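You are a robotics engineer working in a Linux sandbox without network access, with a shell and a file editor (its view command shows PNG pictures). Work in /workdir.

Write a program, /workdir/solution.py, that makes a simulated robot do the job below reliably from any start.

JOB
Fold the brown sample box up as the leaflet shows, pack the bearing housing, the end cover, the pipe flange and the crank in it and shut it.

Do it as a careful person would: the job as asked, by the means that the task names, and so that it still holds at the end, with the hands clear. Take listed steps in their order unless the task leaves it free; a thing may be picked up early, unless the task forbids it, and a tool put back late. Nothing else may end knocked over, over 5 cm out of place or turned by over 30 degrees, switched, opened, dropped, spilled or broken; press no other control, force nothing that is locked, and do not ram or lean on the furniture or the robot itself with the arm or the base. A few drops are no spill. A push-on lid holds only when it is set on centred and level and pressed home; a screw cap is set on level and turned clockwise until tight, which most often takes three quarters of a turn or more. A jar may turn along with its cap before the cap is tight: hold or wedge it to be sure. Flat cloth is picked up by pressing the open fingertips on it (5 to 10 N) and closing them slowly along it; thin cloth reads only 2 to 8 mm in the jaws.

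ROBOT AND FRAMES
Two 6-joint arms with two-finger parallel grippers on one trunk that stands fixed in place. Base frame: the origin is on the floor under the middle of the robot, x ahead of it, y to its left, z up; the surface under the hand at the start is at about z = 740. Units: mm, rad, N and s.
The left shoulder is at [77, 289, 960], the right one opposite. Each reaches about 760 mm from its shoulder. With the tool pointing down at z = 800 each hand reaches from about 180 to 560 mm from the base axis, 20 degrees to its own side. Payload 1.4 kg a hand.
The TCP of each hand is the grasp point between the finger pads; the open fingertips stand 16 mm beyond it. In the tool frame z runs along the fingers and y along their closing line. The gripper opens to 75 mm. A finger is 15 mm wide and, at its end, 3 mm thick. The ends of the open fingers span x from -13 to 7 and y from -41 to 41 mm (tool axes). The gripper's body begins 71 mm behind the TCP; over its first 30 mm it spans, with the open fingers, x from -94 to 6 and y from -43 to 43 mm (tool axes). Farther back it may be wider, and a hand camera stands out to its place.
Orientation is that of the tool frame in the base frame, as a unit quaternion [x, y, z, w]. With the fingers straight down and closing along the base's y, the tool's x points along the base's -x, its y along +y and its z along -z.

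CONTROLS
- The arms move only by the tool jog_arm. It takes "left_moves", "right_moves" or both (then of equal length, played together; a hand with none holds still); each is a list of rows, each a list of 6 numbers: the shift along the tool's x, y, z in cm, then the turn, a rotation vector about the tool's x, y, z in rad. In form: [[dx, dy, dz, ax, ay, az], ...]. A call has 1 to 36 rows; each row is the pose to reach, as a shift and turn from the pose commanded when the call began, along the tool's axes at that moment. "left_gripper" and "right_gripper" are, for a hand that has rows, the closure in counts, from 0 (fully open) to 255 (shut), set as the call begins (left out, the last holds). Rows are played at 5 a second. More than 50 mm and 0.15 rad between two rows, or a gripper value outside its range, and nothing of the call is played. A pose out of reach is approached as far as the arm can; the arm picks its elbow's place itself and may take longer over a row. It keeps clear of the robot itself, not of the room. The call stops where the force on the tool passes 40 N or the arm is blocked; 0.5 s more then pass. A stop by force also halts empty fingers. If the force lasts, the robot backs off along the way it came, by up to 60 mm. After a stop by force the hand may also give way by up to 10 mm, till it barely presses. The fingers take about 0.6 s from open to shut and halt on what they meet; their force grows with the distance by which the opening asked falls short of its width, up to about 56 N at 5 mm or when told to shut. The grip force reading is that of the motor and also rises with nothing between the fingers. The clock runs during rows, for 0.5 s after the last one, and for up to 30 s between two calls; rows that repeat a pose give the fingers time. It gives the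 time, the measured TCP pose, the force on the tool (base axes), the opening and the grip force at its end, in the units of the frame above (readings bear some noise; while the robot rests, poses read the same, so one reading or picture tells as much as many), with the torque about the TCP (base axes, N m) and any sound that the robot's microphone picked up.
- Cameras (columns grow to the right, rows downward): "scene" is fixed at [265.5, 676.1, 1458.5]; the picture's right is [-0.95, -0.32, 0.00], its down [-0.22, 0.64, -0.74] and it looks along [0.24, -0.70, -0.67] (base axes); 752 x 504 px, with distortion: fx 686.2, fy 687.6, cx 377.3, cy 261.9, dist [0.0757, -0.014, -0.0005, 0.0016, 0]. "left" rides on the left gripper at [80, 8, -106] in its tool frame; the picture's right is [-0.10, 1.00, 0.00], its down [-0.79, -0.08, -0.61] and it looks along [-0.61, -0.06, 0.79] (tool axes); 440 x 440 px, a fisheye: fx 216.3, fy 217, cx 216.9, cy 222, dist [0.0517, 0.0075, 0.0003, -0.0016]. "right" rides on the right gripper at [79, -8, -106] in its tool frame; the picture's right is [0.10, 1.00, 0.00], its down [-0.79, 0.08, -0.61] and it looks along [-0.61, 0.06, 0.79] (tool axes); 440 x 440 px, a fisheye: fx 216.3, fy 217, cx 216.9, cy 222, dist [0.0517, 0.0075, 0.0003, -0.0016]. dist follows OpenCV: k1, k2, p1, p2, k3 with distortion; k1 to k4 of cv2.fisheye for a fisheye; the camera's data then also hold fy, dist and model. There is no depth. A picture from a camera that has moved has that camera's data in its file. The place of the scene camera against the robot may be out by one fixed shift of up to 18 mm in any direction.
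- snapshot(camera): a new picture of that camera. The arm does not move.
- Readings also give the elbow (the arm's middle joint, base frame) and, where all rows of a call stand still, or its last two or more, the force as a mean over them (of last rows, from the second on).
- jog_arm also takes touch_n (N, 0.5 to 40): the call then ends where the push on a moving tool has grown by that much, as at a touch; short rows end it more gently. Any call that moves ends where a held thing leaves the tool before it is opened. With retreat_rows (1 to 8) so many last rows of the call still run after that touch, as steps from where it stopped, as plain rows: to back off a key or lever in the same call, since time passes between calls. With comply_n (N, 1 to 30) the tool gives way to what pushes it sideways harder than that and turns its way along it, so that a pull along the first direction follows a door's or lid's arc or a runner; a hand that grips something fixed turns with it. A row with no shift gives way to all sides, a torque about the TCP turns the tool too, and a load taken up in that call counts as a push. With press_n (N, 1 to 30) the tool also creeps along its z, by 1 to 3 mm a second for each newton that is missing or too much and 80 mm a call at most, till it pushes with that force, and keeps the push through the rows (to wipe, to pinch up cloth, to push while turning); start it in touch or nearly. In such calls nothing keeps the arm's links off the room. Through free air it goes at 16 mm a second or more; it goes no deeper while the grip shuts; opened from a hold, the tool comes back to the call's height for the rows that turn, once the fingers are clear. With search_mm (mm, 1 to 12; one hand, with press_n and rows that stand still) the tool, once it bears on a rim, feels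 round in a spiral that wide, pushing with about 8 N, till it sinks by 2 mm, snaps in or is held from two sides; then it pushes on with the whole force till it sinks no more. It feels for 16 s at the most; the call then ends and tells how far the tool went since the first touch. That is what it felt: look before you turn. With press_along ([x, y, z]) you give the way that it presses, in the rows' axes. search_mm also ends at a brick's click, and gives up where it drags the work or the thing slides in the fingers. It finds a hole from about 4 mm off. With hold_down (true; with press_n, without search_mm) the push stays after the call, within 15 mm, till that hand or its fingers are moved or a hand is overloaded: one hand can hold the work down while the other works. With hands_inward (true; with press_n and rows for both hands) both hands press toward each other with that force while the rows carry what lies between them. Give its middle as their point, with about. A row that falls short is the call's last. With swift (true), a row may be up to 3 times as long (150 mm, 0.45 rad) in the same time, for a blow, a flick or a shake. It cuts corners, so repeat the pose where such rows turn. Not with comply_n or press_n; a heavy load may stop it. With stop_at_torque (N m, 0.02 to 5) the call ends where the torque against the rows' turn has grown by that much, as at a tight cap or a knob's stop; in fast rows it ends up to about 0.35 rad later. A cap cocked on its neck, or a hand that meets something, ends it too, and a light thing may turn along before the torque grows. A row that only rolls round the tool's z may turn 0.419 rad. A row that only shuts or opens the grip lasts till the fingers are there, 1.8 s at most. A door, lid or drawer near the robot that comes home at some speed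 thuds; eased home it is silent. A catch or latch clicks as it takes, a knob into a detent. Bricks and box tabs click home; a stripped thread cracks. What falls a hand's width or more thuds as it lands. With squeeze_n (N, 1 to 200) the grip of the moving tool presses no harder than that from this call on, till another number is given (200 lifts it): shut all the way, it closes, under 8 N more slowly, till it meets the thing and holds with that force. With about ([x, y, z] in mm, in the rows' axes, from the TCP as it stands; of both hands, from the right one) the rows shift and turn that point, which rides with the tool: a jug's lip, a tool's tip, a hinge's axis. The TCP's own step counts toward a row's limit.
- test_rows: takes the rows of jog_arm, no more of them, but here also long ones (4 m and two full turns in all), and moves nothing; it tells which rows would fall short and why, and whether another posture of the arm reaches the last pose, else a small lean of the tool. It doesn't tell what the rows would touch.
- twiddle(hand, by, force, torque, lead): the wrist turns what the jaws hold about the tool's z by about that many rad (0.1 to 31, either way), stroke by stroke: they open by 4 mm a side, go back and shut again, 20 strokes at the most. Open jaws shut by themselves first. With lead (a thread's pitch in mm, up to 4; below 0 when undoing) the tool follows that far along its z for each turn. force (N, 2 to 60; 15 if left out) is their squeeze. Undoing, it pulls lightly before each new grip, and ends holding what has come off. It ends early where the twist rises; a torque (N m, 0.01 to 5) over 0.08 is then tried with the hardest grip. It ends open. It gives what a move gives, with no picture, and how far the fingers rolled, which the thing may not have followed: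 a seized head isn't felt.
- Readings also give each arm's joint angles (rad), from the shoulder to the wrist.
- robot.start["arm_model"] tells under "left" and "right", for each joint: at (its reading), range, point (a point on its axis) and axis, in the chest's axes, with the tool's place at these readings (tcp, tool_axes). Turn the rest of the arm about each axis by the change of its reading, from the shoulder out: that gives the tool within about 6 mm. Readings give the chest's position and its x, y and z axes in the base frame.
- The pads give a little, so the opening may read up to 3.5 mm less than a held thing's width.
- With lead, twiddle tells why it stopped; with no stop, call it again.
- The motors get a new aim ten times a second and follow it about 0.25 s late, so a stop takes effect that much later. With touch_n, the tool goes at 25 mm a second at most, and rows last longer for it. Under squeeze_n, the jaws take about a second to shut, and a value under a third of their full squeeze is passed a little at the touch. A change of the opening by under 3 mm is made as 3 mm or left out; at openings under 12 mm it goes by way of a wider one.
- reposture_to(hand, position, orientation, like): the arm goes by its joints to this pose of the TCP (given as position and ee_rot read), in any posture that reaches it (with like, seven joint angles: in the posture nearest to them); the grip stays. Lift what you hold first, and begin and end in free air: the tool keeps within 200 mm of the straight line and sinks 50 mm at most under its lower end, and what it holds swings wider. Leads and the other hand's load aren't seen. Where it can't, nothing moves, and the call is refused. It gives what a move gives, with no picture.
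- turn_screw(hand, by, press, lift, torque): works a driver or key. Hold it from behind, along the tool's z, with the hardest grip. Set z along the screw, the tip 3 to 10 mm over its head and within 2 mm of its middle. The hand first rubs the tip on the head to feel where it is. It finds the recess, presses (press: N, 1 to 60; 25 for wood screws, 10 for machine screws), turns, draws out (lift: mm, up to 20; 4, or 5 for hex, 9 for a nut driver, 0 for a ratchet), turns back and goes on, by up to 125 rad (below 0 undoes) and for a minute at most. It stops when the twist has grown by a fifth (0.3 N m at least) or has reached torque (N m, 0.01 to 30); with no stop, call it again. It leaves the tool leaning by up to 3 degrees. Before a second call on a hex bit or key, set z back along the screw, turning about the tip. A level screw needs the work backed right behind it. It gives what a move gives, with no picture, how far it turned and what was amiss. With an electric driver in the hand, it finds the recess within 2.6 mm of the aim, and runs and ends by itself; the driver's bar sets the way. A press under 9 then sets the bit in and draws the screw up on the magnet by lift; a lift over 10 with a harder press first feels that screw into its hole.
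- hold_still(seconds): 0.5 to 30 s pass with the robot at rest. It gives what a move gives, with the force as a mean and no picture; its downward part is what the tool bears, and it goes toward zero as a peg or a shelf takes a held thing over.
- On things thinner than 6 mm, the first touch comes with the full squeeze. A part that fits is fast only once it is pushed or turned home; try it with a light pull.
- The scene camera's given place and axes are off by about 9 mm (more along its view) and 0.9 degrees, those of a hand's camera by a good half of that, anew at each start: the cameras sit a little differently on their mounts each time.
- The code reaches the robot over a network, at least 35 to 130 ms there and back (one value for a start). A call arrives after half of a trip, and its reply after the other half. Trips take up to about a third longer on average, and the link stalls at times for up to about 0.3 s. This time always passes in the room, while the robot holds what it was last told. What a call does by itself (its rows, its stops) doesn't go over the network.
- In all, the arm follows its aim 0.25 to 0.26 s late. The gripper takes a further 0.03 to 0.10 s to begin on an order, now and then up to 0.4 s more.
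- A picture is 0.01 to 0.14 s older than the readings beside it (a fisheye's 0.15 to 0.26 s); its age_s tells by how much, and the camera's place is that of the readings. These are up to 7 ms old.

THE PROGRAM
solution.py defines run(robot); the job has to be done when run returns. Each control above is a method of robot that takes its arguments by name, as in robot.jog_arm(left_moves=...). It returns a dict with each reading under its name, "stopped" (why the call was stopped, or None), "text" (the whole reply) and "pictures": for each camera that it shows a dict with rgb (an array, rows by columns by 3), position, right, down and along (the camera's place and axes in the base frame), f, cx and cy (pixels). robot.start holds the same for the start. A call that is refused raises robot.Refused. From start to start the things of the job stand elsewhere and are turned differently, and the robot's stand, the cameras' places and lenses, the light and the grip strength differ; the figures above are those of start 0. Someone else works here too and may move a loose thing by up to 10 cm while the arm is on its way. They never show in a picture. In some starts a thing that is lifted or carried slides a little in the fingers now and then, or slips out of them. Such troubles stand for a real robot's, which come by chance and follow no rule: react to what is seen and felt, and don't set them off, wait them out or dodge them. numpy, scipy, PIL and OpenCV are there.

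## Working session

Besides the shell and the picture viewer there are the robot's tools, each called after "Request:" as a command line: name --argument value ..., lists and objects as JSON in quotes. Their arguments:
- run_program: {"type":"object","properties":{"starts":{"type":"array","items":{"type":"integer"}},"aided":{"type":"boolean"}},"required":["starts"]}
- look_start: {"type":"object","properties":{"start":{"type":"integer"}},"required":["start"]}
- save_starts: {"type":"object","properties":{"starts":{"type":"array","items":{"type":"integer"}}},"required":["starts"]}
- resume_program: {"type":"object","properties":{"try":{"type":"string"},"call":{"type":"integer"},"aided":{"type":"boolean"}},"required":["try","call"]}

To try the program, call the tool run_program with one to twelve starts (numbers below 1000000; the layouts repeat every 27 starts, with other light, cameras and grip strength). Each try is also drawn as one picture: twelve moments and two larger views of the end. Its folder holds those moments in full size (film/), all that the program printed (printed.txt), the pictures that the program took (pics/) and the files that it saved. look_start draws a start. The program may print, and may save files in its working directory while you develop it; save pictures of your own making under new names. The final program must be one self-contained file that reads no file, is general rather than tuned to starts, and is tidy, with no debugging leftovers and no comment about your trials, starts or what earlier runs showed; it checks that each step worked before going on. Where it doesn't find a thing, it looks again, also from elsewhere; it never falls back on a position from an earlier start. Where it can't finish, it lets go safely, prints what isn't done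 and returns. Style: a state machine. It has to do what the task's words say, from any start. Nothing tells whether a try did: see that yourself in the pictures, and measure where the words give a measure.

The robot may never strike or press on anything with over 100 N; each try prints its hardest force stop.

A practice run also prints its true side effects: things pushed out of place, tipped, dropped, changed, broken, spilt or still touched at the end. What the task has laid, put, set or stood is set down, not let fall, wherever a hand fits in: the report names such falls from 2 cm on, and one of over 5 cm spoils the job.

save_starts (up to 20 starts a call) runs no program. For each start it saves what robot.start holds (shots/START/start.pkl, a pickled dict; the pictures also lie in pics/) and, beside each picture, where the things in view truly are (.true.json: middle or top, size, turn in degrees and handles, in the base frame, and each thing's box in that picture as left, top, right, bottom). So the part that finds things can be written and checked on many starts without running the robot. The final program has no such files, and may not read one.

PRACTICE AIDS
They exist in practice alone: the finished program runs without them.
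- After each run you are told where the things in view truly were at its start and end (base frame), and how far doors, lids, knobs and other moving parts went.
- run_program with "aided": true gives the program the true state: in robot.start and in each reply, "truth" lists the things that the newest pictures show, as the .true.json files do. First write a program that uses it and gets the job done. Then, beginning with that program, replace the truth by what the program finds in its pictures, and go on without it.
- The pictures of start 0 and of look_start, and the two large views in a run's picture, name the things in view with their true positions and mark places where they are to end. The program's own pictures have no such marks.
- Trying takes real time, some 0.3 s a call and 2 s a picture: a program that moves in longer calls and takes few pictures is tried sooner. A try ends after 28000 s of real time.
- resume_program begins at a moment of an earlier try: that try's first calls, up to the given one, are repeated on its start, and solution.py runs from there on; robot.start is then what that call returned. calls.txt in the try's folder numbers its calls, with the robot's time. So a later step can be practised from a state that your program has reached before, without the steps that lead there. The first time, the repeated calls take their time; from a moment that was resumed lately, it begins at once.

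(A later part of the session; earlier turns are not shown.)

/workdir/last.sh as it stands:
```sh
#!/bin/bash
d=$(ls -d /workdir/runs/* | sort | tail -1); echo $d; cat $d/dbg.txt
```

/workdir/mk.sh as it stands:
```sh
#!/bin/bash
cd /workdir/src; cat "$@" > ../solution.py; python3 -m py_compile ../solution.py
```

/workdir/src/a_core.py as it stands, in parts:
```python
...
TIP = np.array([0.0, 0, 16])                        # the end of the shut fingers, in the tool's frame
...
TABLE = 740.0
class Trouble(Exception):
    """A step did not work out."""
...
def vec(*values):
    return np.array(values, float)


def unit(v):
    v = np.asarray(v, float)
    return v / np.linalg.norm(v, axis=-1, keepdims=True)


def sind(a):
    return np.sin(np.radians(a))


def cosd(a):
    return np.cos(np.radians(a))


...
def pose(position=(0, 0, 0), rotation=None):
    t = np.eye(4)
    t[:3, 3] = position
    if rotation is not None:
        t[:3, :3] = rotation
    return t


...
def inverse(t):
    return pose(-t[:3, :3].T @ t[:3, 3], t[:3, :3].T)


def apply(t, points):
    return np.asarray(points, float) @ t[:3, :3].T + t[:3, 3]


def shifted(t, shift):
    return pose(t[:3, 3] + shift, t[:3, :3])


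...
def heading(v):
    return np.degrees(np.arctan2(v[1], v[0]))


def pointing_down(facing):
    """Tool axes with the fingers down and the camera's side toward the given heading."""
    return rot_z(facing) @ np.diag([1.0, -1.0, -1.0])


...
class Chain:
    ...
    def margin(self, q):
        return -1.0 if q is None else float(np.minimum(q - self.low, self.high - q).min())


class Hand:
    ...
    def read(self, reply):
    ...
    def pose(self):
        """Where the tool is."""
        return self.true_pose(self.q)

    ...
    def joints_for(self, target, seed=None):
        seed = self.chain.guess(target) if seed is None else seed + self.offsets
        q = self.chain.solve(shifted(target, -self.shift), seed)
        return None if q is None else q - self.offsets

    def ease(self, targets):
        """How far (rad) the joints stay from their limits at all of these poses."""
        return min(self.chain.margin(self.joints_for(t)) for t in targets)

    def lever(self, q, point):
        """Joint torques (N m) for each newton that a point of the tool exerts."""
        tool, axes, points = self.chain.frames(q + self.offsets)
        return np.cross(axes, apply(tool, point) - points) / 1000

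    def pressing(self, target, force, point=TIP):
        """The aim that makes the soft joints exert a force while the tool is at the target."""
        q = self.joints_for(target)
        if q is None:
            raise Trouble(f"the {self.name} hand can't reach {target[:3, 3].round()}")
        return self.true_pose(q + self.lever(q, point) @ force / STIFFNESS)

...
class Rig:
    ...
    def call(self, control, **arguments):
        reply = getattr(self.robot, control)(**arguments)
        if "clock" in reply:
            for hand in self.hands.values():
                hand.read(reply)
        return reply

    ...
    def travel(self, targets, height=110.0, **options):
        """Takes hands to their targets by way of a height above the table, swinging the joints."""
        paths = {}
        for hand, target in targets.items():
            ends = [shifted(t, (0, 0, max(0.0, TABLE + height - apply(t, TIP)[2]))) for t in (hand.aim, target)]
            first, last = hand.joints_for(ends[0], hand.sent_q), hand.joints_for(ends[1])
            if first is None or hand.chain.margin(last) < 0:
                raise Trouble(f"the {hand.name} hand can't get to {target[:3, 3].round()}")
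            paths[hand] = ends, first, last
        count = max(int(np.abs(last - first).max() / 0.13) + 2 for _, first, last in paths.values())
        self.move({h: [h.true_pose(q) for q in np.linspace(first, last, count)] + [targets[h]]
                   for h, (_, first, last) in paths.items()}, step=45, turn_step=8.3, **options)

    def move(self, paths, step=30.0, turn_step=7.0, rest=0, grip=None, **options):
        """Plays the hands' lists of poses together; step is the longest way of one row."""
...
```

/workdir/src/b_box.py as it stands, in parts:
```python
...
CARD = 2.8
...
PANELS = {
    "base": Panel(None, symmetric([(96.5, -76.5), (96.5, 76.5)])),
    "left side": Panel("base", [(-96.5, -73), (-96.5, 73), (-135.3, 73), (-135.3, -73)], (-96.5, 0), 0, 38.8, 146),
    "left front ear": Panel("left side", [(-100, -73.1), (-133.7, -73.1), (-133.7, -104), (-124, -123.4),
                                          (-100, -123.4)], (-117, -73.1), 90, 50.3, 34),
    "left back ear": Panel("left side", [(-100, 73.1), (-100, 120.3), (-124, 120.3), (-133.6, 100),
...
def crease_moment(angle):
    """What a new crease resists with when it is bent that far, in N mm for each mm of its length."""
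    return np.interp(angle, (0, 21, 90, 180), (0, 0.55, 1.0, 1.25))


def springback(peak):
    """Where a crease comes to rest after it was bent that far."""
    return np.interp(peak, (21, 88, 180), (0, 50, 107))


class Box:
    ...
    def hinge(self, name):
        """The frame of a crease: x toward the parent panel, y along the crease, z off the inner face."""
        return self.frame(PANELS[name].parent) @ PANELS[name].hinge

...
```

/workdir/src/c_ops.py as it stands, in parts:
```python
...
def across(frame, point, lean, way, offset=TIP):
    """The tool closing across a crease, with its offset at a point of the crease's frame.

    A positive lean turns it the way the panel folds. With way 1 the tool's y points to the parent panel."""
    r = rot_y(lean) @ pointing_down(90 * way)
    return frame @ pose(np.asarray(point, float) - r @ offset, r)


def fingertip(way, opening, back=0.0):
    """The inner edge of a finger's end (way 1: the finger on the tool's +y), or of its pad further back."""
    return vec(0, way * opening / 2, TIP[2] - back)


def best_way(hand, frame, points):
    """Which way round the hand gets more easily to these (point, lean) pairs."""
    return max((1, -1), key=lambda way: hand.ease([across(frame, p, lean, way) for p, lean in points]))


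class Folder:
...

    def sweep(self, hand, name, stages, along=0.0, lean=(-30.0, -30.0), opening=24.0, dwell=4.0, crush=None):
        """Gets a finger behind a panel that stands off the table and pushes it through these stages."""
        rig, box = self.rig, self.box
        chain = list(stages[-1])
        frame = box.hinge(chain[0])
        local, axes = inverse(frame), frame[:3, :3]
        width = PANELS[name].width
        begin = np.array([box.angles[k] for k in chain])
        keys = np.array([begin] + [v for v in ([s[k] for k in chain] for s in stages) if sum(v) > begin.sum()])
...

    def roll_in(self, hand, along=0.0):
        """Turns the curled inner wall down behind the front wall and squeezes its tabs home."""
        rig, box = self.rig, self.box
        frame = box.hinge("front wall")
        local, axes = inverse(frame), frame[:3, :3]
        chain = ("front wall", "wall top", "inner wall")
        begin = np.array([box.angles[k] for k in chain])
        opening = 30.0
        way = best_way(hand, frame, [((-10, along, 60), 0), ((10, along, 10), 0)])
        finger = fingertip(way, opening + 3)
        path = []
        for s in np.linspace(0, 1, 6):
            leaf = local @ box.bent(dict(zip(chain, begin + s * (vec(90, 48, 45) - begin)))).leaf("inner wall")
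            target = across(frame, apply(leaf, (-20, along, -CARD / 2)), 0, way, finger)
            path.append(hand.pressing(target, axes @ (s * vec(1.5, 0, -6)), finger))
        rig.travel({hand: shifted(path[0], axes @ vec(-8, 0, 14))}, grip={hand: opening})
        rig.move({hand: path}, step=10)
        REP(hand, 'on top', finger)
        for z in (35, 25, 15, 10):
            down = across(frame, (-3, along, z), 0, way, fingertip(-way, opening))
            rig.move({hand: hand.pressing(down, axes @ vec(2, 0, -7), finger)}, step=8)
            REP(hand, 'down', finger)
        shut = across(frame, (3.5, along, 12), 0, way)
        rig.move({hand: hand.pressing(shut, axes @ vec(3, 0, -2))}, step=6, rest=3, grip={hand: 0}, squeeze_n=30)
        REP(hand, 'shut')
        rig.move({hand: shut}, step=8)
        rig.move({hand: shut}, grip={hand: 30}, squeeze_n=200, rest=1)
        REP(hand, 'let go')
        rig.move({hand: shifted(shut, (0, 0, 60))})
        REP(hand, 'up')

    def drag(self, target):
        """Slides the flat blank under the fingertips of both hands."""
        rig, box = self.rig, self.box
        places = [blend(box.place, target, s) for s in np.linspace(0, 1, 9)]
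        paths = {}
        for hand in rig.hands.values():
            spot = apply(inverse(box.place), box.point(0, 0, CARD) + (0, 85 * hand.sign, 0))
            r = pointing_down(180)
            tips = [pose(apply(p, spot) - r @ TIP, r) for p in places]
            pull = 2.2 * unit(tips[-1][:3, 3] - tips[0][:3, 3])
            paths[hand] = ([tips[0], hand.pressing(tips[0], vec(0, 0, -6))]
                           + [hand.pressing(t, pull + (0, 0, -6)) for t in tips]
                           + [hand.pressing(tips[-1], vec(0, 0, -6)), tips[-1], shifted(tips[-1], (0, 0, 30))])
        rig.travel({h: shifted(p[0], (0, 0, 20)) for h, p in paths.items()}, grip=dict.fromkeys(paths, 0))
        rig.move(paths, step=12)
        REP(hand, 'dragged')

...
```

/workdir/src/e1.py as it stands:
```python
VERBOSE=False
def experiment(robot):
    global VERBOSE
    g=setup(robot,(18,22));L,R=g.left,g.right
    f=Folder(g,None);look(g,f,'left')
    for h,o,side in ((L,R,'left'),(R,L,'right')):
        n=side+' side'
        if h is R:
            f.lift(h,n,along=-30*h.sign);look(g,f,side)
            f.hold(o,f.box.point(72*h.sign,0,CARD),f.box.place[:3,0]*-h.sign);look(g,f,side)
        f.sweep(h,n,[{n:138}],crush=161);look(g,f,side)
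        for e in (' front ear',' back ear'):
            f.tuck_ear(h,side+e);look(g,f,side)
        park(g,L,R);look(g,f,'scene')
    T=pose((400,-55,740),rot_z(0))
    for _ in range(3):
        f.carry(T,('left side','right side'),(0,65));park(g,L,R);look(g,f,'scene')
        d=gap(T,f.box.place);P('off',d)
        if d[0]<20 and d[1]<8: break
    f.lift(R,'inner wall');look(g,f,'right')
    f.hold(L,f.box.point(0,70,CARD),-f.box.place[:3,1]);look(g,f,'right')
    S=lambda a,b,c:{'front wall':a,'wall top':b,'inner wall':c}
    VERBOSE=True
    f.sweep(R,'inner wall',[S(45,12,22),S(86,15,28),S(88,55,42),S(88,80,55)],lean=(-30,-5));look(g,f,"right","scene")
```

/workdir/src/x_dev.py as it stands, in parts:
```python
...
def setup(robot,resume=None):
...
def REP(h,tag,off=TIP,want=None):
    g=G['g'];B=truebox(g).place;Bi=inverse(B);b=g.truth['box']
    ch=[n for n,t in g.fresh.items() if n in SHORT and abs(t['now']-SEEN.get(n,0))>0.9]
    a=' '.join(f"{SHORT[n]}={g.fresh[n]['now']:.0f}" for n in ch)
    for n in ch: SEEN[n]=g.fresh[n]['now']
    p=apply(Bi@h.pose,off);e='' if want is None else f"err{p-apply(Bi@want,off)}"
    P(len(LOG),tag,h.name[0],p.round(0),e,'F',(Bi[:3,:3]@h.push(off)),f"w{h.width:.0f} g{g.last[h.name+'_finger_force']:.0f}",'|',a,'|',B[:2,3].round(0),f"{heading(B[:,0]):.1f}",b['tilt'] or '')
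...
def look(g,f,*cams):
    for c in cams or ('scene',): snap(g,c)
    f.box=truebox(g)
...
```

```bash
cd /workdir; ./last.sh | cut -c1-150
```

```text
/workdir/runs/025_start3
32 crush 14.0 l [-75.   0.  20.] err[-5.2  0.6  8.4] F [  3.9  -0.2 -11.4] w24 g0 | LS=138 LB=-6 LF=-6 | [382.  -9.] -86.0 
33 crush 15.5 l [-75.   0.  20.] err[-4.7  0.6  7.5] F [  4.9  -0.  -13.8] w24 g0 | LS=139 LB=-10 LF=-10 | [382.  -9.] -86.0 
34 crush 17.0 l [-74.   0.  17.] err[-4.2  0.3  5.4] F [  5.1  -0.1 -14.7] w24 g0 | LS=142 LB=-16 LF=-16 | [382.  -9.] -86.0 
35 crush 18.5 l [-74.   0.  17.] err[-3.4  0.5  5.2] F [  6.1   0.  -16.8] w24 g0 | LS=144 LF=-20 LB=-20 | [382.  -9.] -86.0 
36 crush 20.0 l [-73.   0.  16.] err[-3.1  0.6  3.9] F [  6.7   0.  -18.3] w24 g0 | LS=146 LF=-26 LB=-26 | [382.  -9.] -86.0 
37 crush 21.5 l [-73.   0.  15.] err[-2.5  0.5  3.2] F [  7.1   0.  -19.5] w24 g0 | LS=147 LF=-31 LB=-30 | [382.  -9.] -86.0 
38 crush 23.0 l [-72.   0.  14.] err[-1.7  0.2  1.5] F [  7.4   0.1 -20.6] w24 g0 | LS=150 LF=-41 LB=-41 | [382.  -9.] -86.0 
39 crush 24.5 l [-69.  -0.  10.] err[ 1.  -0.1 -2.2] F [  6.6   0.  -19.8] w24 g0 | LS=159 LF=-72 LB=-72 | [382.  -9.] -86.0 
41 peak 161 l [-69.   0.  10.] err[ 1.   0.2 -1.6] F [  6.7   0.1 -17.7] w24 g0 | LF=-76 LB=-76 | [382.  -9.] -86.0 
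42 swept l [-102.   -3.   67.]  F [-0.5  0.1  1.5] w24 g0 | LS=95 LF=-42 LB=-42 | [382.  -9.] -86.0 
46 ear l [-92. -91.  24.] err[-21.9 -36.5   1.9] F [ 1.1  5.7 -4.4] w0 g40 | LF=43 LS=93 | [384.  -9.] -86.7 
47 ear done l [-73. -96.  55.]  F [ 0.3 -0.7  0.8] w0 g40 | LF=10 | [384.  -9.] -86.7 
51 ear l [-73.  78.  27.] err[-1.5 24.8  4.1] F [ 1.  -3.5 -0.4] w0 g40 | LB=95 LS=92 | [383. -10.] -86.4 
52 ear done l [-74.  95.  53.]  F [ 0.3 -0.3  1.6] w0 g40 | LB=54 | [383. -10.] -86.4 
62 rolled r [110. -29.  12.]  F [ -0.1  -0.1 -17.2] w35 g15 | RS=39 | [382. -13.] -86.2 
64 lifted r [119. -29.  43.]  F [-0.2  0.1  0.1] w54 g0 | RS=15 | [381.  -9.] -86.7 
77 crush 14.0 r [74. -1. 20.] err[ 3.5 -0.5  7.6] F [ -4.2   0.1 -11.6] w24 g0 | RS=138 RB=-8 RF=-8 | [381.  -8.] -86.5 
78 crush 15.5 r [73.  0. 19.] err[2.8 0.4 7. ] F [ -5.1  -0.1 -14. ] w24 g0 | RS=141 RB=-14 RF=-14 | [381.  -8.] -86.5 
79 crush 17.0 r [73. -0. 18.] err[ 2.6 -0.3  5.5] F [ -5.6   0.  -15.4] w24 g0 | RS=143 RB=-19 RF=-19 | [381.  -8.] -86.5 
80 crush 18.5 r [72. -0. 17.] err[ 1.6 -0.1  5.2] F [ -6.1  -0.  -16.9] w24 g0 | RS=145 RB=-24 RF=-24 | [381.  -8.] -86.5 
81 crush 20.0 r [72. -0. 16.] err[ 1.2 -0.3  4.3] F [ -6.7  -0.1 -18.4] w24 g0 | RS=147 RB=-30 RF=-30 | [381.  -8.] -86.5 
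82 crush 21.5 r [70. -1. 15.] err[-0.1 -0.7  2.5] F [ -6.9   0.1 -19.4] w24 g0 | RS=150 RB=-41 RF=-41 | [381.  -8.] -86.5 
83 crush 23.0 r [69. -1. 11.] err[-1.5 -0.5 -1.2] F [ -7.   -0.1 -19.9] w24 g0 | RS=159 RB=-72 RF=-72 | [381.  -8.] -86.5 
85 peak 161 r [68.  0. 11.] err[-2.6  0.2 -0.8] F [ -5.8   0.1 -15.8] w24 g0 | RB=-76 RF=-76 | [381.  -8.] -86.5 
86 swept r [100.  -4.  66.]  F [1.2 0.2 2.4] w25 g0 | RS=94 RF=-42 RB=-42 | [381.  -8.] -86.5 
90 ear r [ 84. -85.  24.] err[ 13.5 -30.    1.8] F [-0.5  4.3 -4.7] w0 g40 | RF=69 RS=92 | [383.  -8.] -85.9 
91 ear done r [ 75. -96.  55.]  F [-0.7 -0.7  2.1] w0 g40 | RF=35 | [383.  -8.] -85.9 
95 ear r [76. 67. 23.] err[ 3.2 14.4 -0.2] F [-0.6 -1.6  0.3] w0 g40 | RB=130 | [382.  -7.] -85.9 
96 ear done r [73. 95. 53.]  F [-0.1 -0.   1.8] w0 g40 | RB=75 | [382.  -7.] -85.9 
Traceback (most recent call last):
  File "solution.py", line 698, in run
    try: experiment(robot)
         ~~~~~~~~~~^^^^^^^
  File "solution.py", line 720, in experiment
    park(g,L,R);look(g,f,'scene')
    ~~~~^^^^^^^
  File "solution.py", line 702, in park
    g.travel({h:pose((300,h.sign*260,740+150),pointing_down(180)) for h in hs})
    ~~~~~~~~^^^^^^^^^^^^^^^^^^^^^^^^^^^^^^^^^^^^^^^^^^^^^^^^^^^^^^^^^^^^^^^^^^^
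  File "solution.py", line 289, in travel
    self.move({h: [h.true_pose(q) for q in np.linspace(first, last, count)] + [targets[h]]
    ~~~~~~~~~^^^^^^^^^^^^^^^^^^^^^^^^^^^^^^^^^^^^^^^^^^^^^^^^^^^^^^^^^^^^^^^^^^^^^^^^^^^^^
  File "solution.py", line 306, in move
    raise Trouble(f"the {hand.name} hand can't reach {target[:3, 3].round()}")
<run_path>.Trouble: the right hand can't reach [483. -74. 866.]
```

```bash
cd /workdir; python3 - <<'E'
s=open('src/c_ops.py').read()
a=s.index("    def sweep(self");b=s.index("    def roll_in(")
new='''    def follow(self, hand, stations, point, stride=8, most=5.0):
        """Leads a point of the tool through (pose, force) stations, pushing harder where it lags.

        Returns the index of the station that it got to."""
        track = np.array([apply(target, point) for target, _ in stations])
        forward = unit(np.gradient(track, axis=0))
        last = len(stations) - 1
        done, extra, tries = 0, 0.0, 0
        for _ in range(2 * last // stride + 3):
            goal = min(done + stride, last)
            path = []
            for i in np.linspace(done, goal, 4)[1:].round().astype(int):
                friction = np.clip(3 * forward[i], -1, 1) * (0.6, 0.6, 1.5)
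                path.append(hand.pressing(stations[i][0], stations[i][1] + friction + extra * forward[i], point))
            self.rig.move({hand: path}, step=12)
            done = int(np.argmin(np.linalg.norm(track - apply(hand.pose, point), axis=1)))
            if VERBOSE: REP(hand, f'follow {done}/{goal}/{last} extra {extra:.1f}', point, stations[goal][0])
            lag = (track[goal] - apply(hand.pose, point)) @ forward[goal]
            extra = float(np.clip(extra + 0.2 * lag, -2, most))
            tries += goal == last
            if done >= last - 1 or tries == 4:
                break
        return done

    def sweep(self, hand, name, stages, along=0.0, lean=(-30.0, -30.0), opening=24.0, crush=None):
        """Gets a finger behind a panel that stands off the table and pushes it through these stages."""
        rig, box = self.rig, self.box
        chain = list(stages[-1])
        frame = box.hinge(chain[0])
        local, axes = inverse(frame), frame[:3, :3]
        width = PANELS[name].width
        begin = np.array([box.angles[k] for k in chain])
        keys = np.array([begin] + [v for v in ([s[k] for k in chain] for s in stages) if sum(v) > begin.sum()])
        slopes = keys.sum(1)
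        edge = apply(local @ box.leaf(name), (-width, along, -CARD / 2))
        depth = float(np.clip((edge[2] + CARD / 2 - 0.5) / cosd(lean[0]), 2, 9))
        last = apply(local @ box.bent(stages[-1]).leaf(name), (-width, along, 0))
        way = best_way(hand, frame, [(edge, lean[0]), (last, lean[1])])
        finger = fingertip(-way, opening)

        def contact(angles):
            """The tool's pose and the force that it takes."""
            bent, slope = box.bent(dict(zip(chain, angles))), sum(angles)
            tilt = np.interp(slope, (100, max(slopes[-1], 101)), lean)
            on_edge = slope < 90 + tilt
            point = apply(local @ bent.leaf(name), (-width + (0 if on_edge else depth), along, -CARD / 2))
            arms = np.array([point - (local @ bent.hinge(k))[:3, 3] for k in chain])
            moments = [crease_moment(a) * PANELS[k].length for k, a in zip(chain, angles)]
            push = np.linalg.lstsq(np.c_[arms[:, 2], -arms[:, 0]], moments, rcond=0.1)[0]
            force = vec(push[0], 0, push[1]) + np.interp(slope, (25, 60), (4, 0)) * vec(cosd(slope), 0, -sind(slope))
            return across(frame, point, tilt, way, fingertip(-way, opening, depth * on_edge)), axes @ force

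        states = [[np.interp(s, slopes, k) for k in keys.T] for s in np.arange(slopes[0], slopes[-1] + 1.5, 3)]
        stations = [contact(angles) for angles in states]
        first = stations[0][0]
        outside = shifted(first, -10 * axes[:, 0])
        rig.travel({hand: shifted(outside, (0, 0, 25))}, grip={hand: opening})
        rig.move({hand: [hand.pressing(outside, vec(0, 0, -1.5), finger),
                         hand.pressing(first, axes @ vec(4 * (slopes[0] < 45), 0, -0.5), finger)]}, step=10)
        peak = np.array(states[self.follow(hand, stations, finger)])
        if crush:
            for force in np.arange(17, 33, 3):
                rig.move({hand: hand.pressing(hand.pose, axes @ vec(0.35, 0, -0.94) * force, finger)}, step=6)
                REP(hand, f'crush {force}', finger)
                x, _, z = apply(local @ hand.pose, finger)
                if heading((-x, z)) % 360 > crush and force > 22:
                    break
            peak = vec(crush)
        rig.call("hold_still", seconds=4)
        REP(hand, f'peak {peak}', finger)
        path = []
        for s in np.linspace(0.2, 1, 5):
            target, force = contact(peak + s * (springback(peak) - 6 - peak))
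            path.append(hand.pressing(target, force * (1 - s), finger))
        if crush:
            inner = fingertip(way, opening)
            path += [across(frame, (6, along, 27), -10, way, inner),
                     hand.pressing(across(frame, (-9, along, 26), -15, way, inner), axes @ vec(-2.2, 0, 0), inner)]
            rig.move({hand: path}, step=12, rest=2)
            REP(hand, 'eased out', inner)
            path = [across(frame, (5, along, 28), -10, way, inner)]
            rig.move({hand: path + [shifted(path[-1], (0, 0, 35))]}, step=15)
        else:
            rig.move({hand: path + [shifted(path[-1], axes @ vec(-12, 0, 35))]}, step=15)
        REP(hand, 'swept')

    def tuck_ear(self, hand, name, peak=140.0):
        """Sweeps an ear of a raised side in with the shut, upright fingers."""
        box = self.box
        angles = np.arange(box.angles[name] - 18, peak + 2, 5)
        leaves = [box.bent({name: a}).leaf(name) for a in angles]
        top = np.sign(leaves[0][2, 1])
        final = heading(leaves[-1][:, 2])

        def path(facing):
            r = pointing_down(facing)
            stations = []
            for leaf, angle in zip(leaves, angles):
                normal = unit(leaf[:3, 2] * (1, 1, 0))
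                seen = r.T @ normal
                bulk = max(7 * seen[0], -14 * seen[0]) + 6 * abs(seen[1])
                point = apply(leaf, (-32, 16 * top, -CARD / 2)) - bulk * normal - (0, 0, 15)
                stations.append((pose(point - r @ TIP, r), normal * crease_moment(angle - box.angles[name])))
            return stations

        stations = max((path(final + turned) for turned in (0, 90, -90)),
                       key=lambda p: min(0.3, hand.ease([t for t, _ in p[::-7]])))
        self.rig.travel({hand: shifted(stations[0][0], (0, 0, 35))}, grip={hand: 0}, height=70)
        self.rig.move({hand: stations[0][0]}, step=12)
        done = self.follow(hand, stations, TIP, stride=10, most=3)
        self.rig.call("hold_still", seconds=4)
        REP(hand, 'ear', TIP, stations[-1][0])
        back = [t for t, _ in stations[max(done - 15, 0):done:3]][::-1]
        self.rig.move({hand: back + [shifted(back[-1], (0, 0, 35))]}, step=15)
        REP(hand, 'ear done')

'''
s=s[:a]+new+s[b:]
open('src/c_ops.py','w').write(s)
s=open('src/a_core.py').read()
a=s.index("            ends = [shifted(t, (0, 0, max(0.0, TABLE + height");b=s.index("        count = max(int(np.abs(last - first)")
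s=s[:a]+'''            first, last = hand.above(hand.aim, height), hand.above(target, height)
            if last is None:
                raise Trouble(f"the {hand.name} hand can't get to {target[:3, 3].round()}")
            paths[hand] = hand.sent_q if first is None else first, last
'''+s[b:].replace("for _, first, last in paths.values()","for first, last in paths.values()").replace("for h, (_, first, last) in paths.items()","for h, (first, last) in paths.items()")
s=s.replace('''    def lever(self''','''    def above(self, target, height):
        """Joint angles for the fingertips over a pose, as near to a height above the table as the arm gets."""
        for rise in np.linspace(max(0.0, TABLE + height - apply(target, TIP)[2]), 0, 6):
            q = self.joints_for(shifted(target, (0, 0, rise)))
            if self.chain.margin(q) > 0.02:
                return q
        return None

    def lever(self''')
open('src/a_core.py','w').write(s)
E
sed -i 's/crush=161/crush=157/' src/e1.py; ./mk.sh a_core.py b_box.py c_ops.py x_dev.py e1.py
```

```text
(no output)
```

Request:
resume_program --try "018_start3" --call 22 --aided true

```text
start 3: the program ran to its end; ended at 263 s after 121 calls; force stops 0; side effects: sb is still touched; picture: runs/026_start3/film.png
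truly, at the start (base frame, mm): brown sample box middle [411.0, -25.0, 741.0], turned -83.0 degrees; bearing housing middle [277.0, 190.0, 751.0], turned -87.0 degrees; brown sample box inside top [413.0, -25.0, 743.0], turned -83.0 degrees; end cover middle [433.0, 278.0, 751.0], turned 3.0 degrees; pipe flange middle [459.0, -294.0, 752.0], turned -11.0 degrees; crank middle [296.0, -242.0, 751.0], turned 163.0 degrees; brown sample box right front ear middle [330.0, -153.0, 741.0], turned to 0.0 degrees (shut 90.0, open 0.0); brown sample box wall top middle [293.0, -40.0, 741.0], turned to 0.0 degrees (shut 90.0, open 0.0); brown sample box inner wall middle [271.0, -43.0, 741.0], turned to 0.0 degrees (shut 90.0, open 0.0); brown sample box front wall middle [316.0, -38.0, 741.0], turned to -0.0 degrees (shut 90.0, open 0.0); brown sample box right side middle [426.0, -140.0, 741.0], turned to 0.0 degrees (shut 90.0, open 0.0); brown sample box left front ear middle [299.0, 77.0, 741.0], turned to 0.0 degrees (shut 90.0, open 0.0); brown sample box left side middle [396.0, 90.0, 741.0], turned to 0.0 degrees (shut 90.0, open 0.0); brown sample box right back ear middle [521.0, -127.0, 741.0], turned to 0.0 degrees (shut 90.0, open 0.0); brown sample box back wall middle [507.0, -12.0, 741.0], turned to -0.0 degrees (shut 90.0, open 0.0); brown sample box left back ear middle [491.0, 102.0, 741.0], turned to 0.0 degrees (shut 90.0, open 0.0)
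truly, at the end (base frame, mm): brown sample box middle [401.0, -53.0, 741.0], turned -2.0 degrees; bearing housing middle [261.0, 188.0, 751.0], turned -98.0 degrees; brown sample box inside top [401.0, -51.0, 743.0], turned -2.0 degrees; end cover middle [433.0, 278.0, 751.0], turned 3.0 degrees; pipe flange middle [459.0, -294.0, 752.0], turned -11.0 degrees; crank middle [296.0, -242.0, 751.0], turned 163.0 degrees; brown sample box back wall middle [404.0, 43.0, 741.0], turned to 0.2 degrees (shut 90.0, open 0.0); brown sample box inner wall middle [399.0, -140.0, 794.0], turned to 19.5 degrees (shut 90.0, open 0.0); brown sample box left back ear middle [329.0, 23.0, 761.0], turned to 88.7 degrees (shut 90.0, open 0.0); brown sample box right back ear middle [478.0, 22.0, 761.0], turned to 79.5 degrees (shut 90.0, open 0.0); brown sample box wall top middle [399.0, -153.0, 776.0], turned to 55.3 degrees (shut 90.0, open 0.0); brown sample box front wall middle [399.0, -142.0, 757.0], turned to 52.0 degrees (shut 90.0, open 0.0); brown sample box lid middle [406.0, 134.0, 742.0], turned to -0.2 degrees (shut 90.0, open 0.0); brown sample box left side middle [305.0, -50.0, 761.0], turned to 90.5 degrees (shut 90.0, open 0.0); brown sample box right side middle [498.0, -56.0, 761.0], turned to 90.0 degrees (shut 90.0, open 0.0); brown sample box left front ear middle [327.0, -125.0, 761.0], turned to 87.2 degrees (shut 90.0, open 0.0)
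truly, parts that move: brown sample box right front ear turns from 90 (shut) to 0 (open) degrees: 0 at the start, -78.6 to 145 on the way, 90 at the end; brown sample box wall top turns from 90 (shut) to 0 (open) degrees: 0 at the start, -0.7 to 97.3 on the way, 55.3 at the end; brown sample box inner wall turns from 90 (shut) to 0 (open) degrees: 0 at the start, 0 to 37.8 on the way, 19.5 at the end; brown sample box front wall turns from 90 (shut) to 0 (open) degrees: -0 at the start, -0.3 to 90.8 on the way, 52 at the end; brown sample box right side turns from 90 (shut) to 0 (open) degrees: 0 at the start, 0 to 160.6 on the way, 90 at the end; brown sample box left front ear turns from 90 (shut) to 0 (open) degrees: 0 at the start, -76.8 to 151.3 on the way, 87.2 at the end; brown sample box left side turns from 90 (shut) to 0 (open) degrees: 0 at the start, 0 to 160 on the way, 90.5 at the end; brown sample box right back ear turns from 90 (shut) to 0 (open) degrees: 0 at the start, -78.6 to 138.3 on the way, 79.5 at the end
```

```bash
cd /workdir; ./last.sh | cut -c1-150
```

```text
/workdir/runs/026_start3
31 crush 17 l [-73.  -0.  20.]  F [  4.4  -0.1 -13. ] w24 g0 | LS=139 LF=-10 LB=-10 | [382.  -9.] -86.0 
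32 crush 20 l [-72.   0.  19.]  F [  5.9  -0.1 -17.4] w24 g0 | LS=143 LF=-19 LB=-19 | [382.  -9.] -86.0 
33 crush 23 l [-70.  -0.  16.]  F [  6.8  -0.  -19.7] w24 g0 | LS=147 LF=-29 LB=-29 | [382.  -9.] -86.0 
34 crush 26 l [-68.  -1.  11.]  F [  6.8  -0.1 -20.9] w24 g0 | LS=157 LF=-62 LB=-62 | [382.  -9.] -86.0 
35 peak [157.] l [-67.  -0.  11.]  F [  6.4  -0.1 -20.3] w24 g0 | LS=160 LF=-77 LB=-77 | [382.  -9.] -86.0 
36 eased out l [-101.    1.   28.]  F [-3.3  0.1  1.5] w24 g2 | LS=80 LF=-42 LB=-42 | [382.  -9.] -86.0 
37 swept l [-104.   -3.   60.]  F [-0.5  0.1  1.3] w24 g0 | LS=82 | [382.  -9.] -86.2 
45 ear l [-81. -55.  27.] err[-6.2 -1.2  1.3] F [-0.8  1.4 -0.7] w0 g40 | LF=150 LS=84 | [382.  -9.] -86.2 
46 ear done l [-79. -95.  59.]  F [ 0.2 -0.5  1.9] w0 g40 | LF=86 | [382.  -9.] -86.2 
54 ear l [-80.  53.  22.] err[-6.9 -0.4 -2.4] F [-0.1 -0.8  0.6] w0 g40 | LB=154 LS=86 | [382.  -9.] -86.2 
55 ear done l [-77.  94.  55.]  F [ 0.2 -0.2  1.8] w0 g41 | LB=89 LS=85 | [382.  -9.] -86.2 
65 rolled r [110. -31.  12.]  F [ -0.    0.  -17.4] w34 g14 | RS=39 | [381. -12.] -85.9 
67 lifted r [119. -30.  42.]  F [-0.2  0.2  0.5] w53 g0 | RS=17 | [381. -10.] -86.2 
79 crush 17 r [73. -2. 19.]  F [ -4.8  -0.2 -13.8] w24 g0 | RS=141 RF=-14 RB=-14 | [381.  -9.] -86.4 
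80 crush 20 r [72. -2. 18.]  F [ -6.4   0.  -17.9] w24 g0 | RS=145 RF=-23 RB=-23 | [381.  -9.] -86.4 
81 crush 23 r [70. -2. 16.]  F [ -7.2  -0.1 -20.4] w24 g0 | RS=149 RF=-35 RB=-35 | [381.  -9.] -86.4 
82 crush 26 r [67. -3. 11.]  F [ -7.3  -0.3 -21.7] w24 g0 | RS=160 RF=-76 RB=-76 | [381.  -9.] -86.4 
83 peak [157.] r [67. -3. 10.]  F [ -7.3  -0.3 -21.6] w24 g0 | RF=-79 RB=-79 | [381.  -9.] -86.4 
84 eased out r [102.   0.  27.]  F [3.2 0.  1. ] w24 g1 | RS=80 RF=-43 RB=-43 | [381.  -9.] -86.4 
85 swept r [104.  -1.  60.]  F [0.5 0.2 0.5] w24 g0 | RS=82 | [381.  -9.] -86.4 
93 ear r [ 79. -57.  27.] err[ 4.3 -2.3  1.7] F [ 0.8  1.4 -1.3] w0 g38 | RF=142 RS=84 | [381.  -9.] -86.2 
94 ear done r [ 78. -97.  60.]  F [-0.2 -0.2  1. ] w0 g38 | RF=81 | [381.  -9.] -86.2 
103 ear r [77. 61. 24.] err[ 3.4  6.7 -1.2] F [ 0.4 -1.6  0.2] w0 g38 | RB=138 RS=92 | [381.  -9.] -86.4 
104 ear done r [79. 96. 53.]  F [0.1 0.2 2.1] w0 g38 | RB=80 RS=89 | [381.  -9.] -86.4 
carry right 13
111 carried r [ 98. -29.  27.]  F [ 0.2  0.1 -0.1] w2 g23 |  | [402. -55.] -1.5 
113 released r [ 94. -30.  50.]  F [0.7 0.8 1.1] w26 g0 |  | [402. -55.] -1.5 
off (np.float64(1.8520629058873144), np.float64(1.5053282890472592))
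122 rolled r [  -2. -136.   11.]  F [  0.3   0.2 -17. ] w34 g14 | I=33 T=6 LS=83 | [402. -57.] -1.4 
124 lifted r [  -1. -143.   41.]  F [ 0.2 -0.1  0.9] w53 g0 | I=13 T=-1 | [401. -53.] -1.5 
131 follow 8/8/70 extra 0.0 r [   0. -146.   27.] err[ 0.3  0.9 -0.9] F [-0.1  2.8  1.2] w25 g1 | I=23 T=7 F=10 | [401. -53.] -1.5 
132 follow 16/16/70 extra 0.1 r [   1. -132.   51.] err[ 0.2 -1.8  0.4] F [-0.2  4.   0.3] w25 g2 | I=29 B=2 T=11 F=20 | [401. -53.] -1.7 2
133 follow 24/24/70 extra 0.3 r [   0. -108.   64.] err[ 0.3  1.3 -0.7] F [-0.3  3.1  0.9] w25 g0 | B=0 F=47 RF=83 | [401. -53.] -1.5 
134 follow 33/32/70 extra 0.1 r [  1. -81.  74.] err[0.9 3.1 1.6] F [-0.3  2.4 -1.2] w24 g1 | I=25 T=9 F=72 RF=87 | [401. -53.] -1.7 
135 follow 41/41/70 extra -0.5 r [  0. -57.  69.] err[0.2 1.6 1.2] F [-0.3  1.8 -3.8] w24 g0 | I=27 T=10 F=91 LF=91 RF=90 | [401. -53.] -1.7 
136 follow 47/49/70 extra -0.6 r [  1. -48.  63.] err[0.9 0.4 5. ] F [-0.1  2.4 -6.5] w24 g0 | I=36 T=20 | [401. -53.] -1.7 
137 follow 54/55/70 extra 0.2 r [  0. -42.  50.] err[0.1 3.  2.1] F [-0.1  1.4 -6.1] w24 g0 | I=37 T=43 LF=93 RS=86 | [401. -53.] -1.7 
138 follow 62/62/70 extra 0.5 r [  1. -41.  35.] err[ 0.7  3.4 -1. ] F [-0.4 -0.4 -5.9] w24 g0 | T=69 LF=96 RS=88 LS=86 | [401. -53.] -1.7 
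139 follow 70/70/70 extra 0.4 r [  1. -47.  20.] err[ 0.6  2.6 -3.8] F [-0.2 -1.  -6.5] w24 g0 | T=97 LF=94 LS=90 RS=90 | [401. -53.] -1.7 
140 peak [88.  79.5 54.7] r [  1. -48.  20.]  F [-0.2 -0.9 -6.6] w24 g0 | LF=91 | [401. -53.] -1.7 
141 swept r [  -2. -104.  101.]  F [ 0.1 -0.5  1.4] w24 g0 | I=20 T=55 F=52 LF=87 | [401. -53.] -1.7 
```

```bash
cd /workdir
python3 - <<'E'
s=open('src/c_ops.py').read()
a=s.index("    def roll_in(");b=s.index("    def drag(")
new='''    def roll_in(self, hand, along=0.0):
        """Turns the curled inner wall down behind the front wall and squeezes its tabs home."""
        rig, box = self.rig, self.box
        frame = box.hinge("front wall")
        local, axes = inverse(frame), frame[:3, :3]
        chain = ("front wall", "wall top", "inner wall")
        keys = np.array([[box.angles[k] for k in chain], (90, 62, 27), (90, 92, 40)])
        slopes = keys.sum(1)
        opening, lean = 46.0, -5.0
        way = best_way(hand, frame, [((-10, along, 60), lean), ((10, along, 10), lean)])
        finger = fingertip(way, opening + 2)
        stations = []
        for slope in np.arange(slopes[0] - 6, slopes[-1], 3):
            angles = [np.interp(slope, slopes, k) + min(slope - slopes[0], 0) / 3 for k in keys.T]
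            leaf = local @ box.bent(dict(zip(chain, angles))).leaf("inner wall")
            target = across(frame, apply(leaf, (-26, along, -CARD / 2)), lean, way, finger)
            stations.append((target, axes @ leaf[:3, 2] * np.interp(slope, (slopes[0], 175, 220), (0, 4, 6.5))))
        rig.travel({hand: shifted(stations[0][0], axes @ vec(-8, 0, 14))}, grip={hand: opening})
        self.follow(hand, stations, finger)
        REP(hand, 'on top', finger)
        for w in (36,28,20,12,0):
            shut = across(frame, (-1.4+max(w,10)/2, along, 12+w/6), lean*w/40, way)
            rig.move({hand: hand.pressing(shut, axes @ vec(0, 0, -4))}, step=8, grip={hand: w}, squeeze_n=30)
            REP(hand, f'shut {w}')
        rig.call("hold_still", seconds=2)
        REP(hand, 'held')
        rig.move({hand: shut}, step=8)
        rig.move({hand: shut}, grip={hand: 30}, squeeze_n=200, rest=1)
        REP(hand, 'let go')
        rig.move({hand: shifted(shut, (0, 0, 60))})
        REP(hand, 'up')

'''
s=s[:a]+new+s[b:]
open('src/c_ops.py','w').write(s)
E
cat > src/e1.py <<'E'
VERBOSE=True
def experiment(robot):
    g=setup(robot,(26,143));L,R=g.left,g.right
    f=Folder(g,None);look(g,f,'right')
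    f.roll_in(R);look(g,f,'right','scene')
E
./mk.sh a_core.py b_box.py c_ops.py x_dev.py e1.py
```

```text
(no output)
```

Request:
resume_program --try "026_start3" --call 143 --aided true

```text
start 3: the program ran to its end; ended at 287 s after 20 calls; force stops 0; side effects: sb is still touched; picture: runs/027_start3/film.png
truly, at the start (base frame, mm): brown sample box middle [411.0, -25.0, 741.0], turned -83.0 degrees; bearing housing middle [277.0, 190.0, 751.0], turned -87.0 degrees; brown sample box inside top [413.0, -25.0, 743.0], turned -83.0 degrees; end cover middle [433.0, 278.0, 751.0], turned 3.0 degrees; pipe flange middle [459.0, -294.0, 752.0], turned -11.0 degrees; crank middle [296.0, -242.0, 751.0], turned 163.0 degrees; brown sample box right front ear middle [330.0, -153.0, 741.0], turned to 0.0 degrees (shut 90.0, open 0.0); brown sample box wall top middle [293.0, -40.0, 741.0], turned to 0.0 degrees (shut 90.0, open 0.0); brown sample box inner wall middle [271.0, -43.0, 741.0], turned to 0.0 degrees (shut 90.0, open 0.0); brown sample box front wall middle [316.0, -38.0, 741.0], turned to -0.0 degrees (shut 90.0, open 0.0); brown sample box right side middle [426.0, -140.0, 741.0], turned to 0.0 degrees (shut 90.0, open 0.0); brown sample box left front ear middle [299.0, 77.0, 741.0], turned to 0.0 degrees (shut 90.0, open 0.0); brown sample box left side middle [396.0, 90.0, 741.0], turned to 0.0 degrees (shut 90.0, open 0.0); brown sample box right back ear middle [521.0, -127.0, 741.0], turned to 0.0 degrees (shut 90.0, open 0.0); brown sample box back wall middle [507.0, -12.0, 741.0], turned to -0.0 degrees (shut 90.0, open 0.0); brown sample box left back ear middle [491.0, 102.0, 741.0], turned to 0.0 degrees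 (shut 90.0, open 0.0)
truly, at the end (base frame, mm): brown sample box middle [401.0, -53.0, 741.0], turned -2.0 degrees; bearing housing middle [261.0, 188.0, 751.0], turned -98.0 degrees; brown sample box inside top [401.0, -51.0, 743.0], turned -2.0 degrees; end cover middle [433.0, 278.0, 751.0], turned 3.0 degrees; pipe flange middle [459.0, -294.0, 752.0], turned -11.0 degrees; crank middle [296.0, -242.0, 751.0], turned 163.0 degrees; brown sample box back wall middle [404.0, 43.0, 742.0], turned to 0.5 degrees (shut 90.0, open 0.0); brown sample box inner wall middle [399.0, -136.0, 791.0], turned to 32.2 degrees (shut 90.0, open 0.0); brown sample box wall top middle [399.0, -152.0, 776.0], turned to 57.0 degrees (shut 90.0, open 0.0); brown sample box left back ear middle [329.0, 23.0, 760.0], turned to 88.6 degrees (shut 90.0, open 0.0); brown sample box front wall middle [399.0, -142.0, 757.0], turned to 52.1 degrees (shut 90.0, open 0.0); brown sample box right back ear middle [478.0, 22.0, 761.0], turned to 79.4 degrees (shut 90.0, open 0.0); brown sample box left front ear middle [327.0, -125.0, 761.0], turned to 87.5 degrees (shut 90.0, open 0.0); brown sample box right front ear middle [471.0, -129.0, 761.0], turned to 87.3 degrees (shut 90.0, open 0.0); brown sample box lid middle [406.0, 134.0, 742.0], turned to -0.4 degrees (shut 90.0, open 0.0); brown sample box left side middle [305.0, -50.0, 761.0], turned to 90.8 degrees (shut 90.0, open 0.0)
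truly, parts that move: brown sample box right front ear turns from 90 (shut) to 0 (open) degrees: 0 at the start, -78.6 to 145 on the way, 87.3 at the end; brown sample box wall top turns from 90 (shut) to 0 (open) degrees: 0 at the start, -0.7 to 97.6 on the way, 57 at the end; brown sample box inner wall turns from 90 (shut) to 0 (open) degrees: 0 at the start, 0 to 59 on the way, 32.2 at the end; brown sample box front wall turns from 90 (shut) to 0 (open) degrees: -0 at the start, -0.3 to 90.8 on the way, 52.1 at the end; brown sample box right side turns from 90 (shut) to 0 (open) degrees: 0 at the start, 0 to 160.6 on the way, 90 at the end; brown sample box left front ear turns from 90 (shut) to 0 (open) degrees: 0 at the start, -76.8 to 151.3 on the way, 87.5 at the end; brown sample box left side turns from 90 (shut) to 0 (open) degrees: 0 at the start, 0 to 160 on the way, 90.8 at the end; brown sample box right back ear turns from 90 (shut) to 0 (open) degrees: 0 at the start, -78.6 to 138.3 on the way, 79.4 at the end
```

```bash
cd /workdir; ./last.sh | cut -c1-150
```

```text
/workdir/runs/027_start3
146 follow 9/8/33 extra 0.0 r [  1. -67.  59.] err[0.9 2.4 0.1] F [-0.2  0.8 -2.2] w46 g0 | I=20 T=66 F=60 LB=89 RB=80 RF=87 LF=88 LS=90 | [401. -53.]
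147 follow 17/17/33 extra -0.5 r [  0. -51.  45.] err[ 0.1 -2.2 -4.7] F [-0.3  0.6 -3. ] w46 g0 | I=24 T=79 F=70 | [401. -53.] -1.6 
148 follow 26/25/33 extra -0.7 r [  1. -52.  37.] err[ 1.  -7.4  0. ] F [-0.4 -0.1 -6.3] w47 g1 | T=86 I=28 F=72 | [401. -53.] -1.6 
149 follow 28/33/33 extra -0.9 r [  2. -54.  35.] err[ 2.1 -5.  10.2] F [ -0.1  -1.9 -10.2] w47 g2 | T=81 I=36 | [401. -53.] -1.6 
150 follow 28/33/33 extra 0.4 r [  2. -54.  35.] err[ 1.7 -5.2  9.8] F [ -0.1  -2.6 -11.1] w47 g2 | I=37 F=72 RF=88 | [401. -53.] -1.6 
151 follow 28/33/33 extra 1.6 r [  1. -54.  34.] err[ 1.3 -5.4  9.5] F [  0.   -3.2 -12.1] w47 g2 | T=80 I=38 | [401. -53.] -1.7 
152 follow 30/33/33 extra 2.7 r [  1. -55.  33.] err[ 1.3 -6.3  8.3] F [ -0.1  -3.8 -12.8] w47 g3 | T=78 I=42 F=73 | [401. -53.] -1.7 
152 on top r [  1. -55.  33.]  F [ -0.1  -3.8 -12.8] w47 g3 |  | [401. -53.] -1.7 
153 shut 36 r [  1. -68.  32.]  F [  0.1   2.  -10.6] w37 g9 | I=45 T=76 F=75 RF=91 LF=90 | [401. -53.] -1.7 
154 shut 28 r [  1. -69.  31.]  F [  0.1   1.6 -10.1] w30 g8 | I=47 F=79 RF=90 | [401. -53.] -1.7 
155 shut 20 r [  1. -69.  27.]  F [ 0.2  0.7 -8.7] w20 g2 | T=96 I=40 F=88 | [401. -53.] -1.7 
156 shut 12 r [  1. -72.  26.]  F [ 0.1  0.5 -9. ] w14 g19 | T=98 I=59 | [401. -53.] -1.7 
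157 shut 0 r [  2. -72.  26.]  F [  0.2   0.1 -10.1] w14 g30 | F=88 | [401. -53.] -1.7 
158 held r [  1. -72.  27.]  F [  0.3   0.1 -10.2] w14 g30 |  | [401. -53.] -1.6 
160 let go r [  3. -70.  25.]  F [-0.  -0.3 -5.1] w30 g0 | T=91 I=44 F=87 | [401. -53.] -1.6 
161 up r [ -3. -73.  70.]  F [ 0.2 -0.5  1.5] w30 g0 | I=32 T=57 F=52 LF=88 RF=87 | [401. -53.] -1.6 
```

```bash
cd /workdir; python3 - <<'E'
s=open('src/c_ops.py').read()
s=s.replace("""        keys = np.array([[box.angles[k] for k in chain], (90, 62, 27), (90, 92, 40)])
""","""        begin = np.array([box.angles[k] for k in chain])
        keys = np.array([begin - (8, 0, 0), (91, begin[1] + 6, begin[2] + 6), (91, 97, max(40, begin[2] + 8))])
""")
s=s.replace("np.arange(slopes[0] - 6, slopes[-1], 3)","np.arange(slopes[0], slopes[-1], 3)").replace(" + min(slope - slopes[0], 0) / 3 for k"," for k")
s=s.replace("""axes @ leaf[:3, 2] * np.interp(slope, (slopes[0], 175, 220), (0, 4, 6.5))))""","""axes @ vec(np.interp(slope, (slopes[0], slopes[1], 185, 225), (1, 3.5, 2.5, 0)), 0,
                                                np.interp(slope, (120, 170, 220), (0, -4, -6)))))""")
s=s.replace("leaf, (-26, along","leaf, (-27, along")
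a=s.index("        for w in (36,28,20,12,0):");b=s.index("""        rig.call("hold_still", seconds=2)
        REP(hand, 'held')""")
s=s[:a]+'''        for w in (34,26,20,15,0):
            shut = across(frame, (-1.4+max(w,10)/2, along, 11+w/6), lean*w/40, way)
            rig.move({hand: hand.pressing(shut, axes @ vec(1, 0, -5*(w>18)))}, step=8, grip={hand: w}, squeeze_n=45)
            REP(hand, f'shut {w}')
'''+s[b:]
open('src/c_ops.py','w').write(s)
E
./mk.sh a_core.py b_box.py c_ops.py x_dev.py e1.py
```

```text
(no output)
```

Request:
resume_program --try "026_start3" --call 143 --aided true

```text
start 3: the program ran to its end; ended at 288 s after 21 calls; force stops 0; side effects: none; picture: runs/028_start3/film.png
truly, at the start (base frame, mm): brown sample box middle [411.0, -25.0, 741.0], turned -83.0 degrees; bearing housing middle [277.0, 190.0, 751.0], turned -87.0 degrees; brown sample box inside top [413.0, -25.0, 743.0], turned -83.0 degrees; end cover middle [433.0, 278.0, 751.0], turned 3.0 degrees; pipe flange middle [459.0, -294.0, 752.0], turned -11.0 degrees; crank middle [296.0, -242.0, 751.0], turned 163.0 degrees; brown sample box right front ear middle [330.0, -153.0, 741.0], turned to 0.0 degrees (shut 90.0, open 0.0); brown sample box wall top middle [293.0, -40.0, 741.0], turned to 0.0 degrees (shut 90.0, open 0.0); brown sample box inner wall middle [271.0, -43.0, 741.0], turned to 0.0 degrees (shut 90.0, open 0.0); brown sample box front wall middle [316.0, -38.0, 741.0], turned to -0.0 degrees (shut 90.0, open 0.0); brown sample box right side middle [426.0, -140.0, 741.0], turned to 0.0 degrees (shut 90.0, open 0.0); brown sample box left front ear middle [299.0, 77.0, 741.0], turned to 0.0 degrees (shut 90.0,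 open 0.0); brown sample box left side middle [396.0, 90.0, 741.0], turned to 0.0 degrees (shut 90.0, open 0.0); brown sample box right back ear middle [521.0, -127.0, 741.0], turned to 0.0 degrees (shut 90.0, open 0.0); brown sample box back wall middle [507.0, -12.0, 741.0], turned to -0.0 degrees (shut 90.0, open 0.0); brown sample box left back ear middle [491.0, 102.0, 741.0], turned to 0.0 degrees (shut 90.0, open 0.0)
truly, at the end (base frame, mm): brown sample box middle [401.0, -54.0, 742.0], turned -2.0 degrees; bearing housing middle [261.0, 188.0, 751.0], turned -98.0 degrees; brown sample box inside top [401.0, -52.0, 743.0], turned -2.0 degrees; end cover middle [433.0, 278.0, 751.0], turned 3.0 degrees; pipe flange middle [459.0, -294.0, 752.0], turned -11.0 degrees; crank middle [296.0, -242.0, 751.0], turned 163.0 degrees; brown sample box back wall middle [404.0, 42.0, 742.0], turned to -0.1 degrees (shut 90.0, open 0.0); brown sample box inner wall middle [398.0, -134.0, 785.0], turned to 51.2 degrees (shut 90.0, open 0.0); brown sample box wall top middle [398.0, -153.0, 776.0], turned to 56.9 degrees (shut 90.0, open 0.0); brown sample box left back ear middle [329.0, 22.0, 761.0], turned to 88.6 degrees (shut 90.0, open 0.0); brown sample box front wall middle [398.0, -143.0, 757.0], turned to 52.2 degrees (shut 90.0, open 0.0); brown sample box right back ear middle [478.0, 21.0, 761.0], turned to 79.4 degrees (shut 90.0, open 0.0); brown sample box left front ear middle [326.0, -126.0, 761.0], turned to 87.2 degrees (shut 90.0, open 0.0); brown sample box right front ear middle [471.0, -131.0, 761.0], turned to 86.9 degrees (shut 90.0, open 0.0); brown sample box lid middle [407.0, 133.0, 741.0], turned to 0.1 degrees (shut 90.0, open 0.0); brown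 sample box left side middle [305.0, -51.0, 761.0], turned to 90.4 degrees (shut 90.0, open 0.0)
truly, parts that move: brown sample box right front ear turns from 90 (shut) to 0 (open) degrees: 0 at the start, 0 to 89.4 on the way, 86.9 at the end; brown sample box wall top turns from 90 (shut) to 0 (open) degrees: 0 at the start, 0 to 97.7 on the way, 56.9 at the end; brown sample box inner wall turns from 90 (shut) to 0 (open) degrees: 0 at the start, 0 to 93.4 on the way, 51.2 at the end; brown sample box front wall turns from 90 (shut) to 0 (open) degrees: -0 at the start, -0 to 88.5 on the way, 52.2 at the end; brown sample box right side turns from 90 (shut) to 0 (open) degrees: 0 at the start, 0 to 90.1 on the way, 90 at the end; brown sample box left front ear turns from 90 (shut) to 0 (open) degrees: 0 at the start, 0 to 89.5 on the way, 87.2 at the end; brown sample box left side turns from 90 (shut) to 0 (open) degrees: 0 at the start, 0 to 90.5 on the way, 90.4 at the end; brown sample box right back ear turns from 90 (shut) to 0 (open) degrees: 0 at the start, 0 to 79.5 on the way, 79.4 at the end
```

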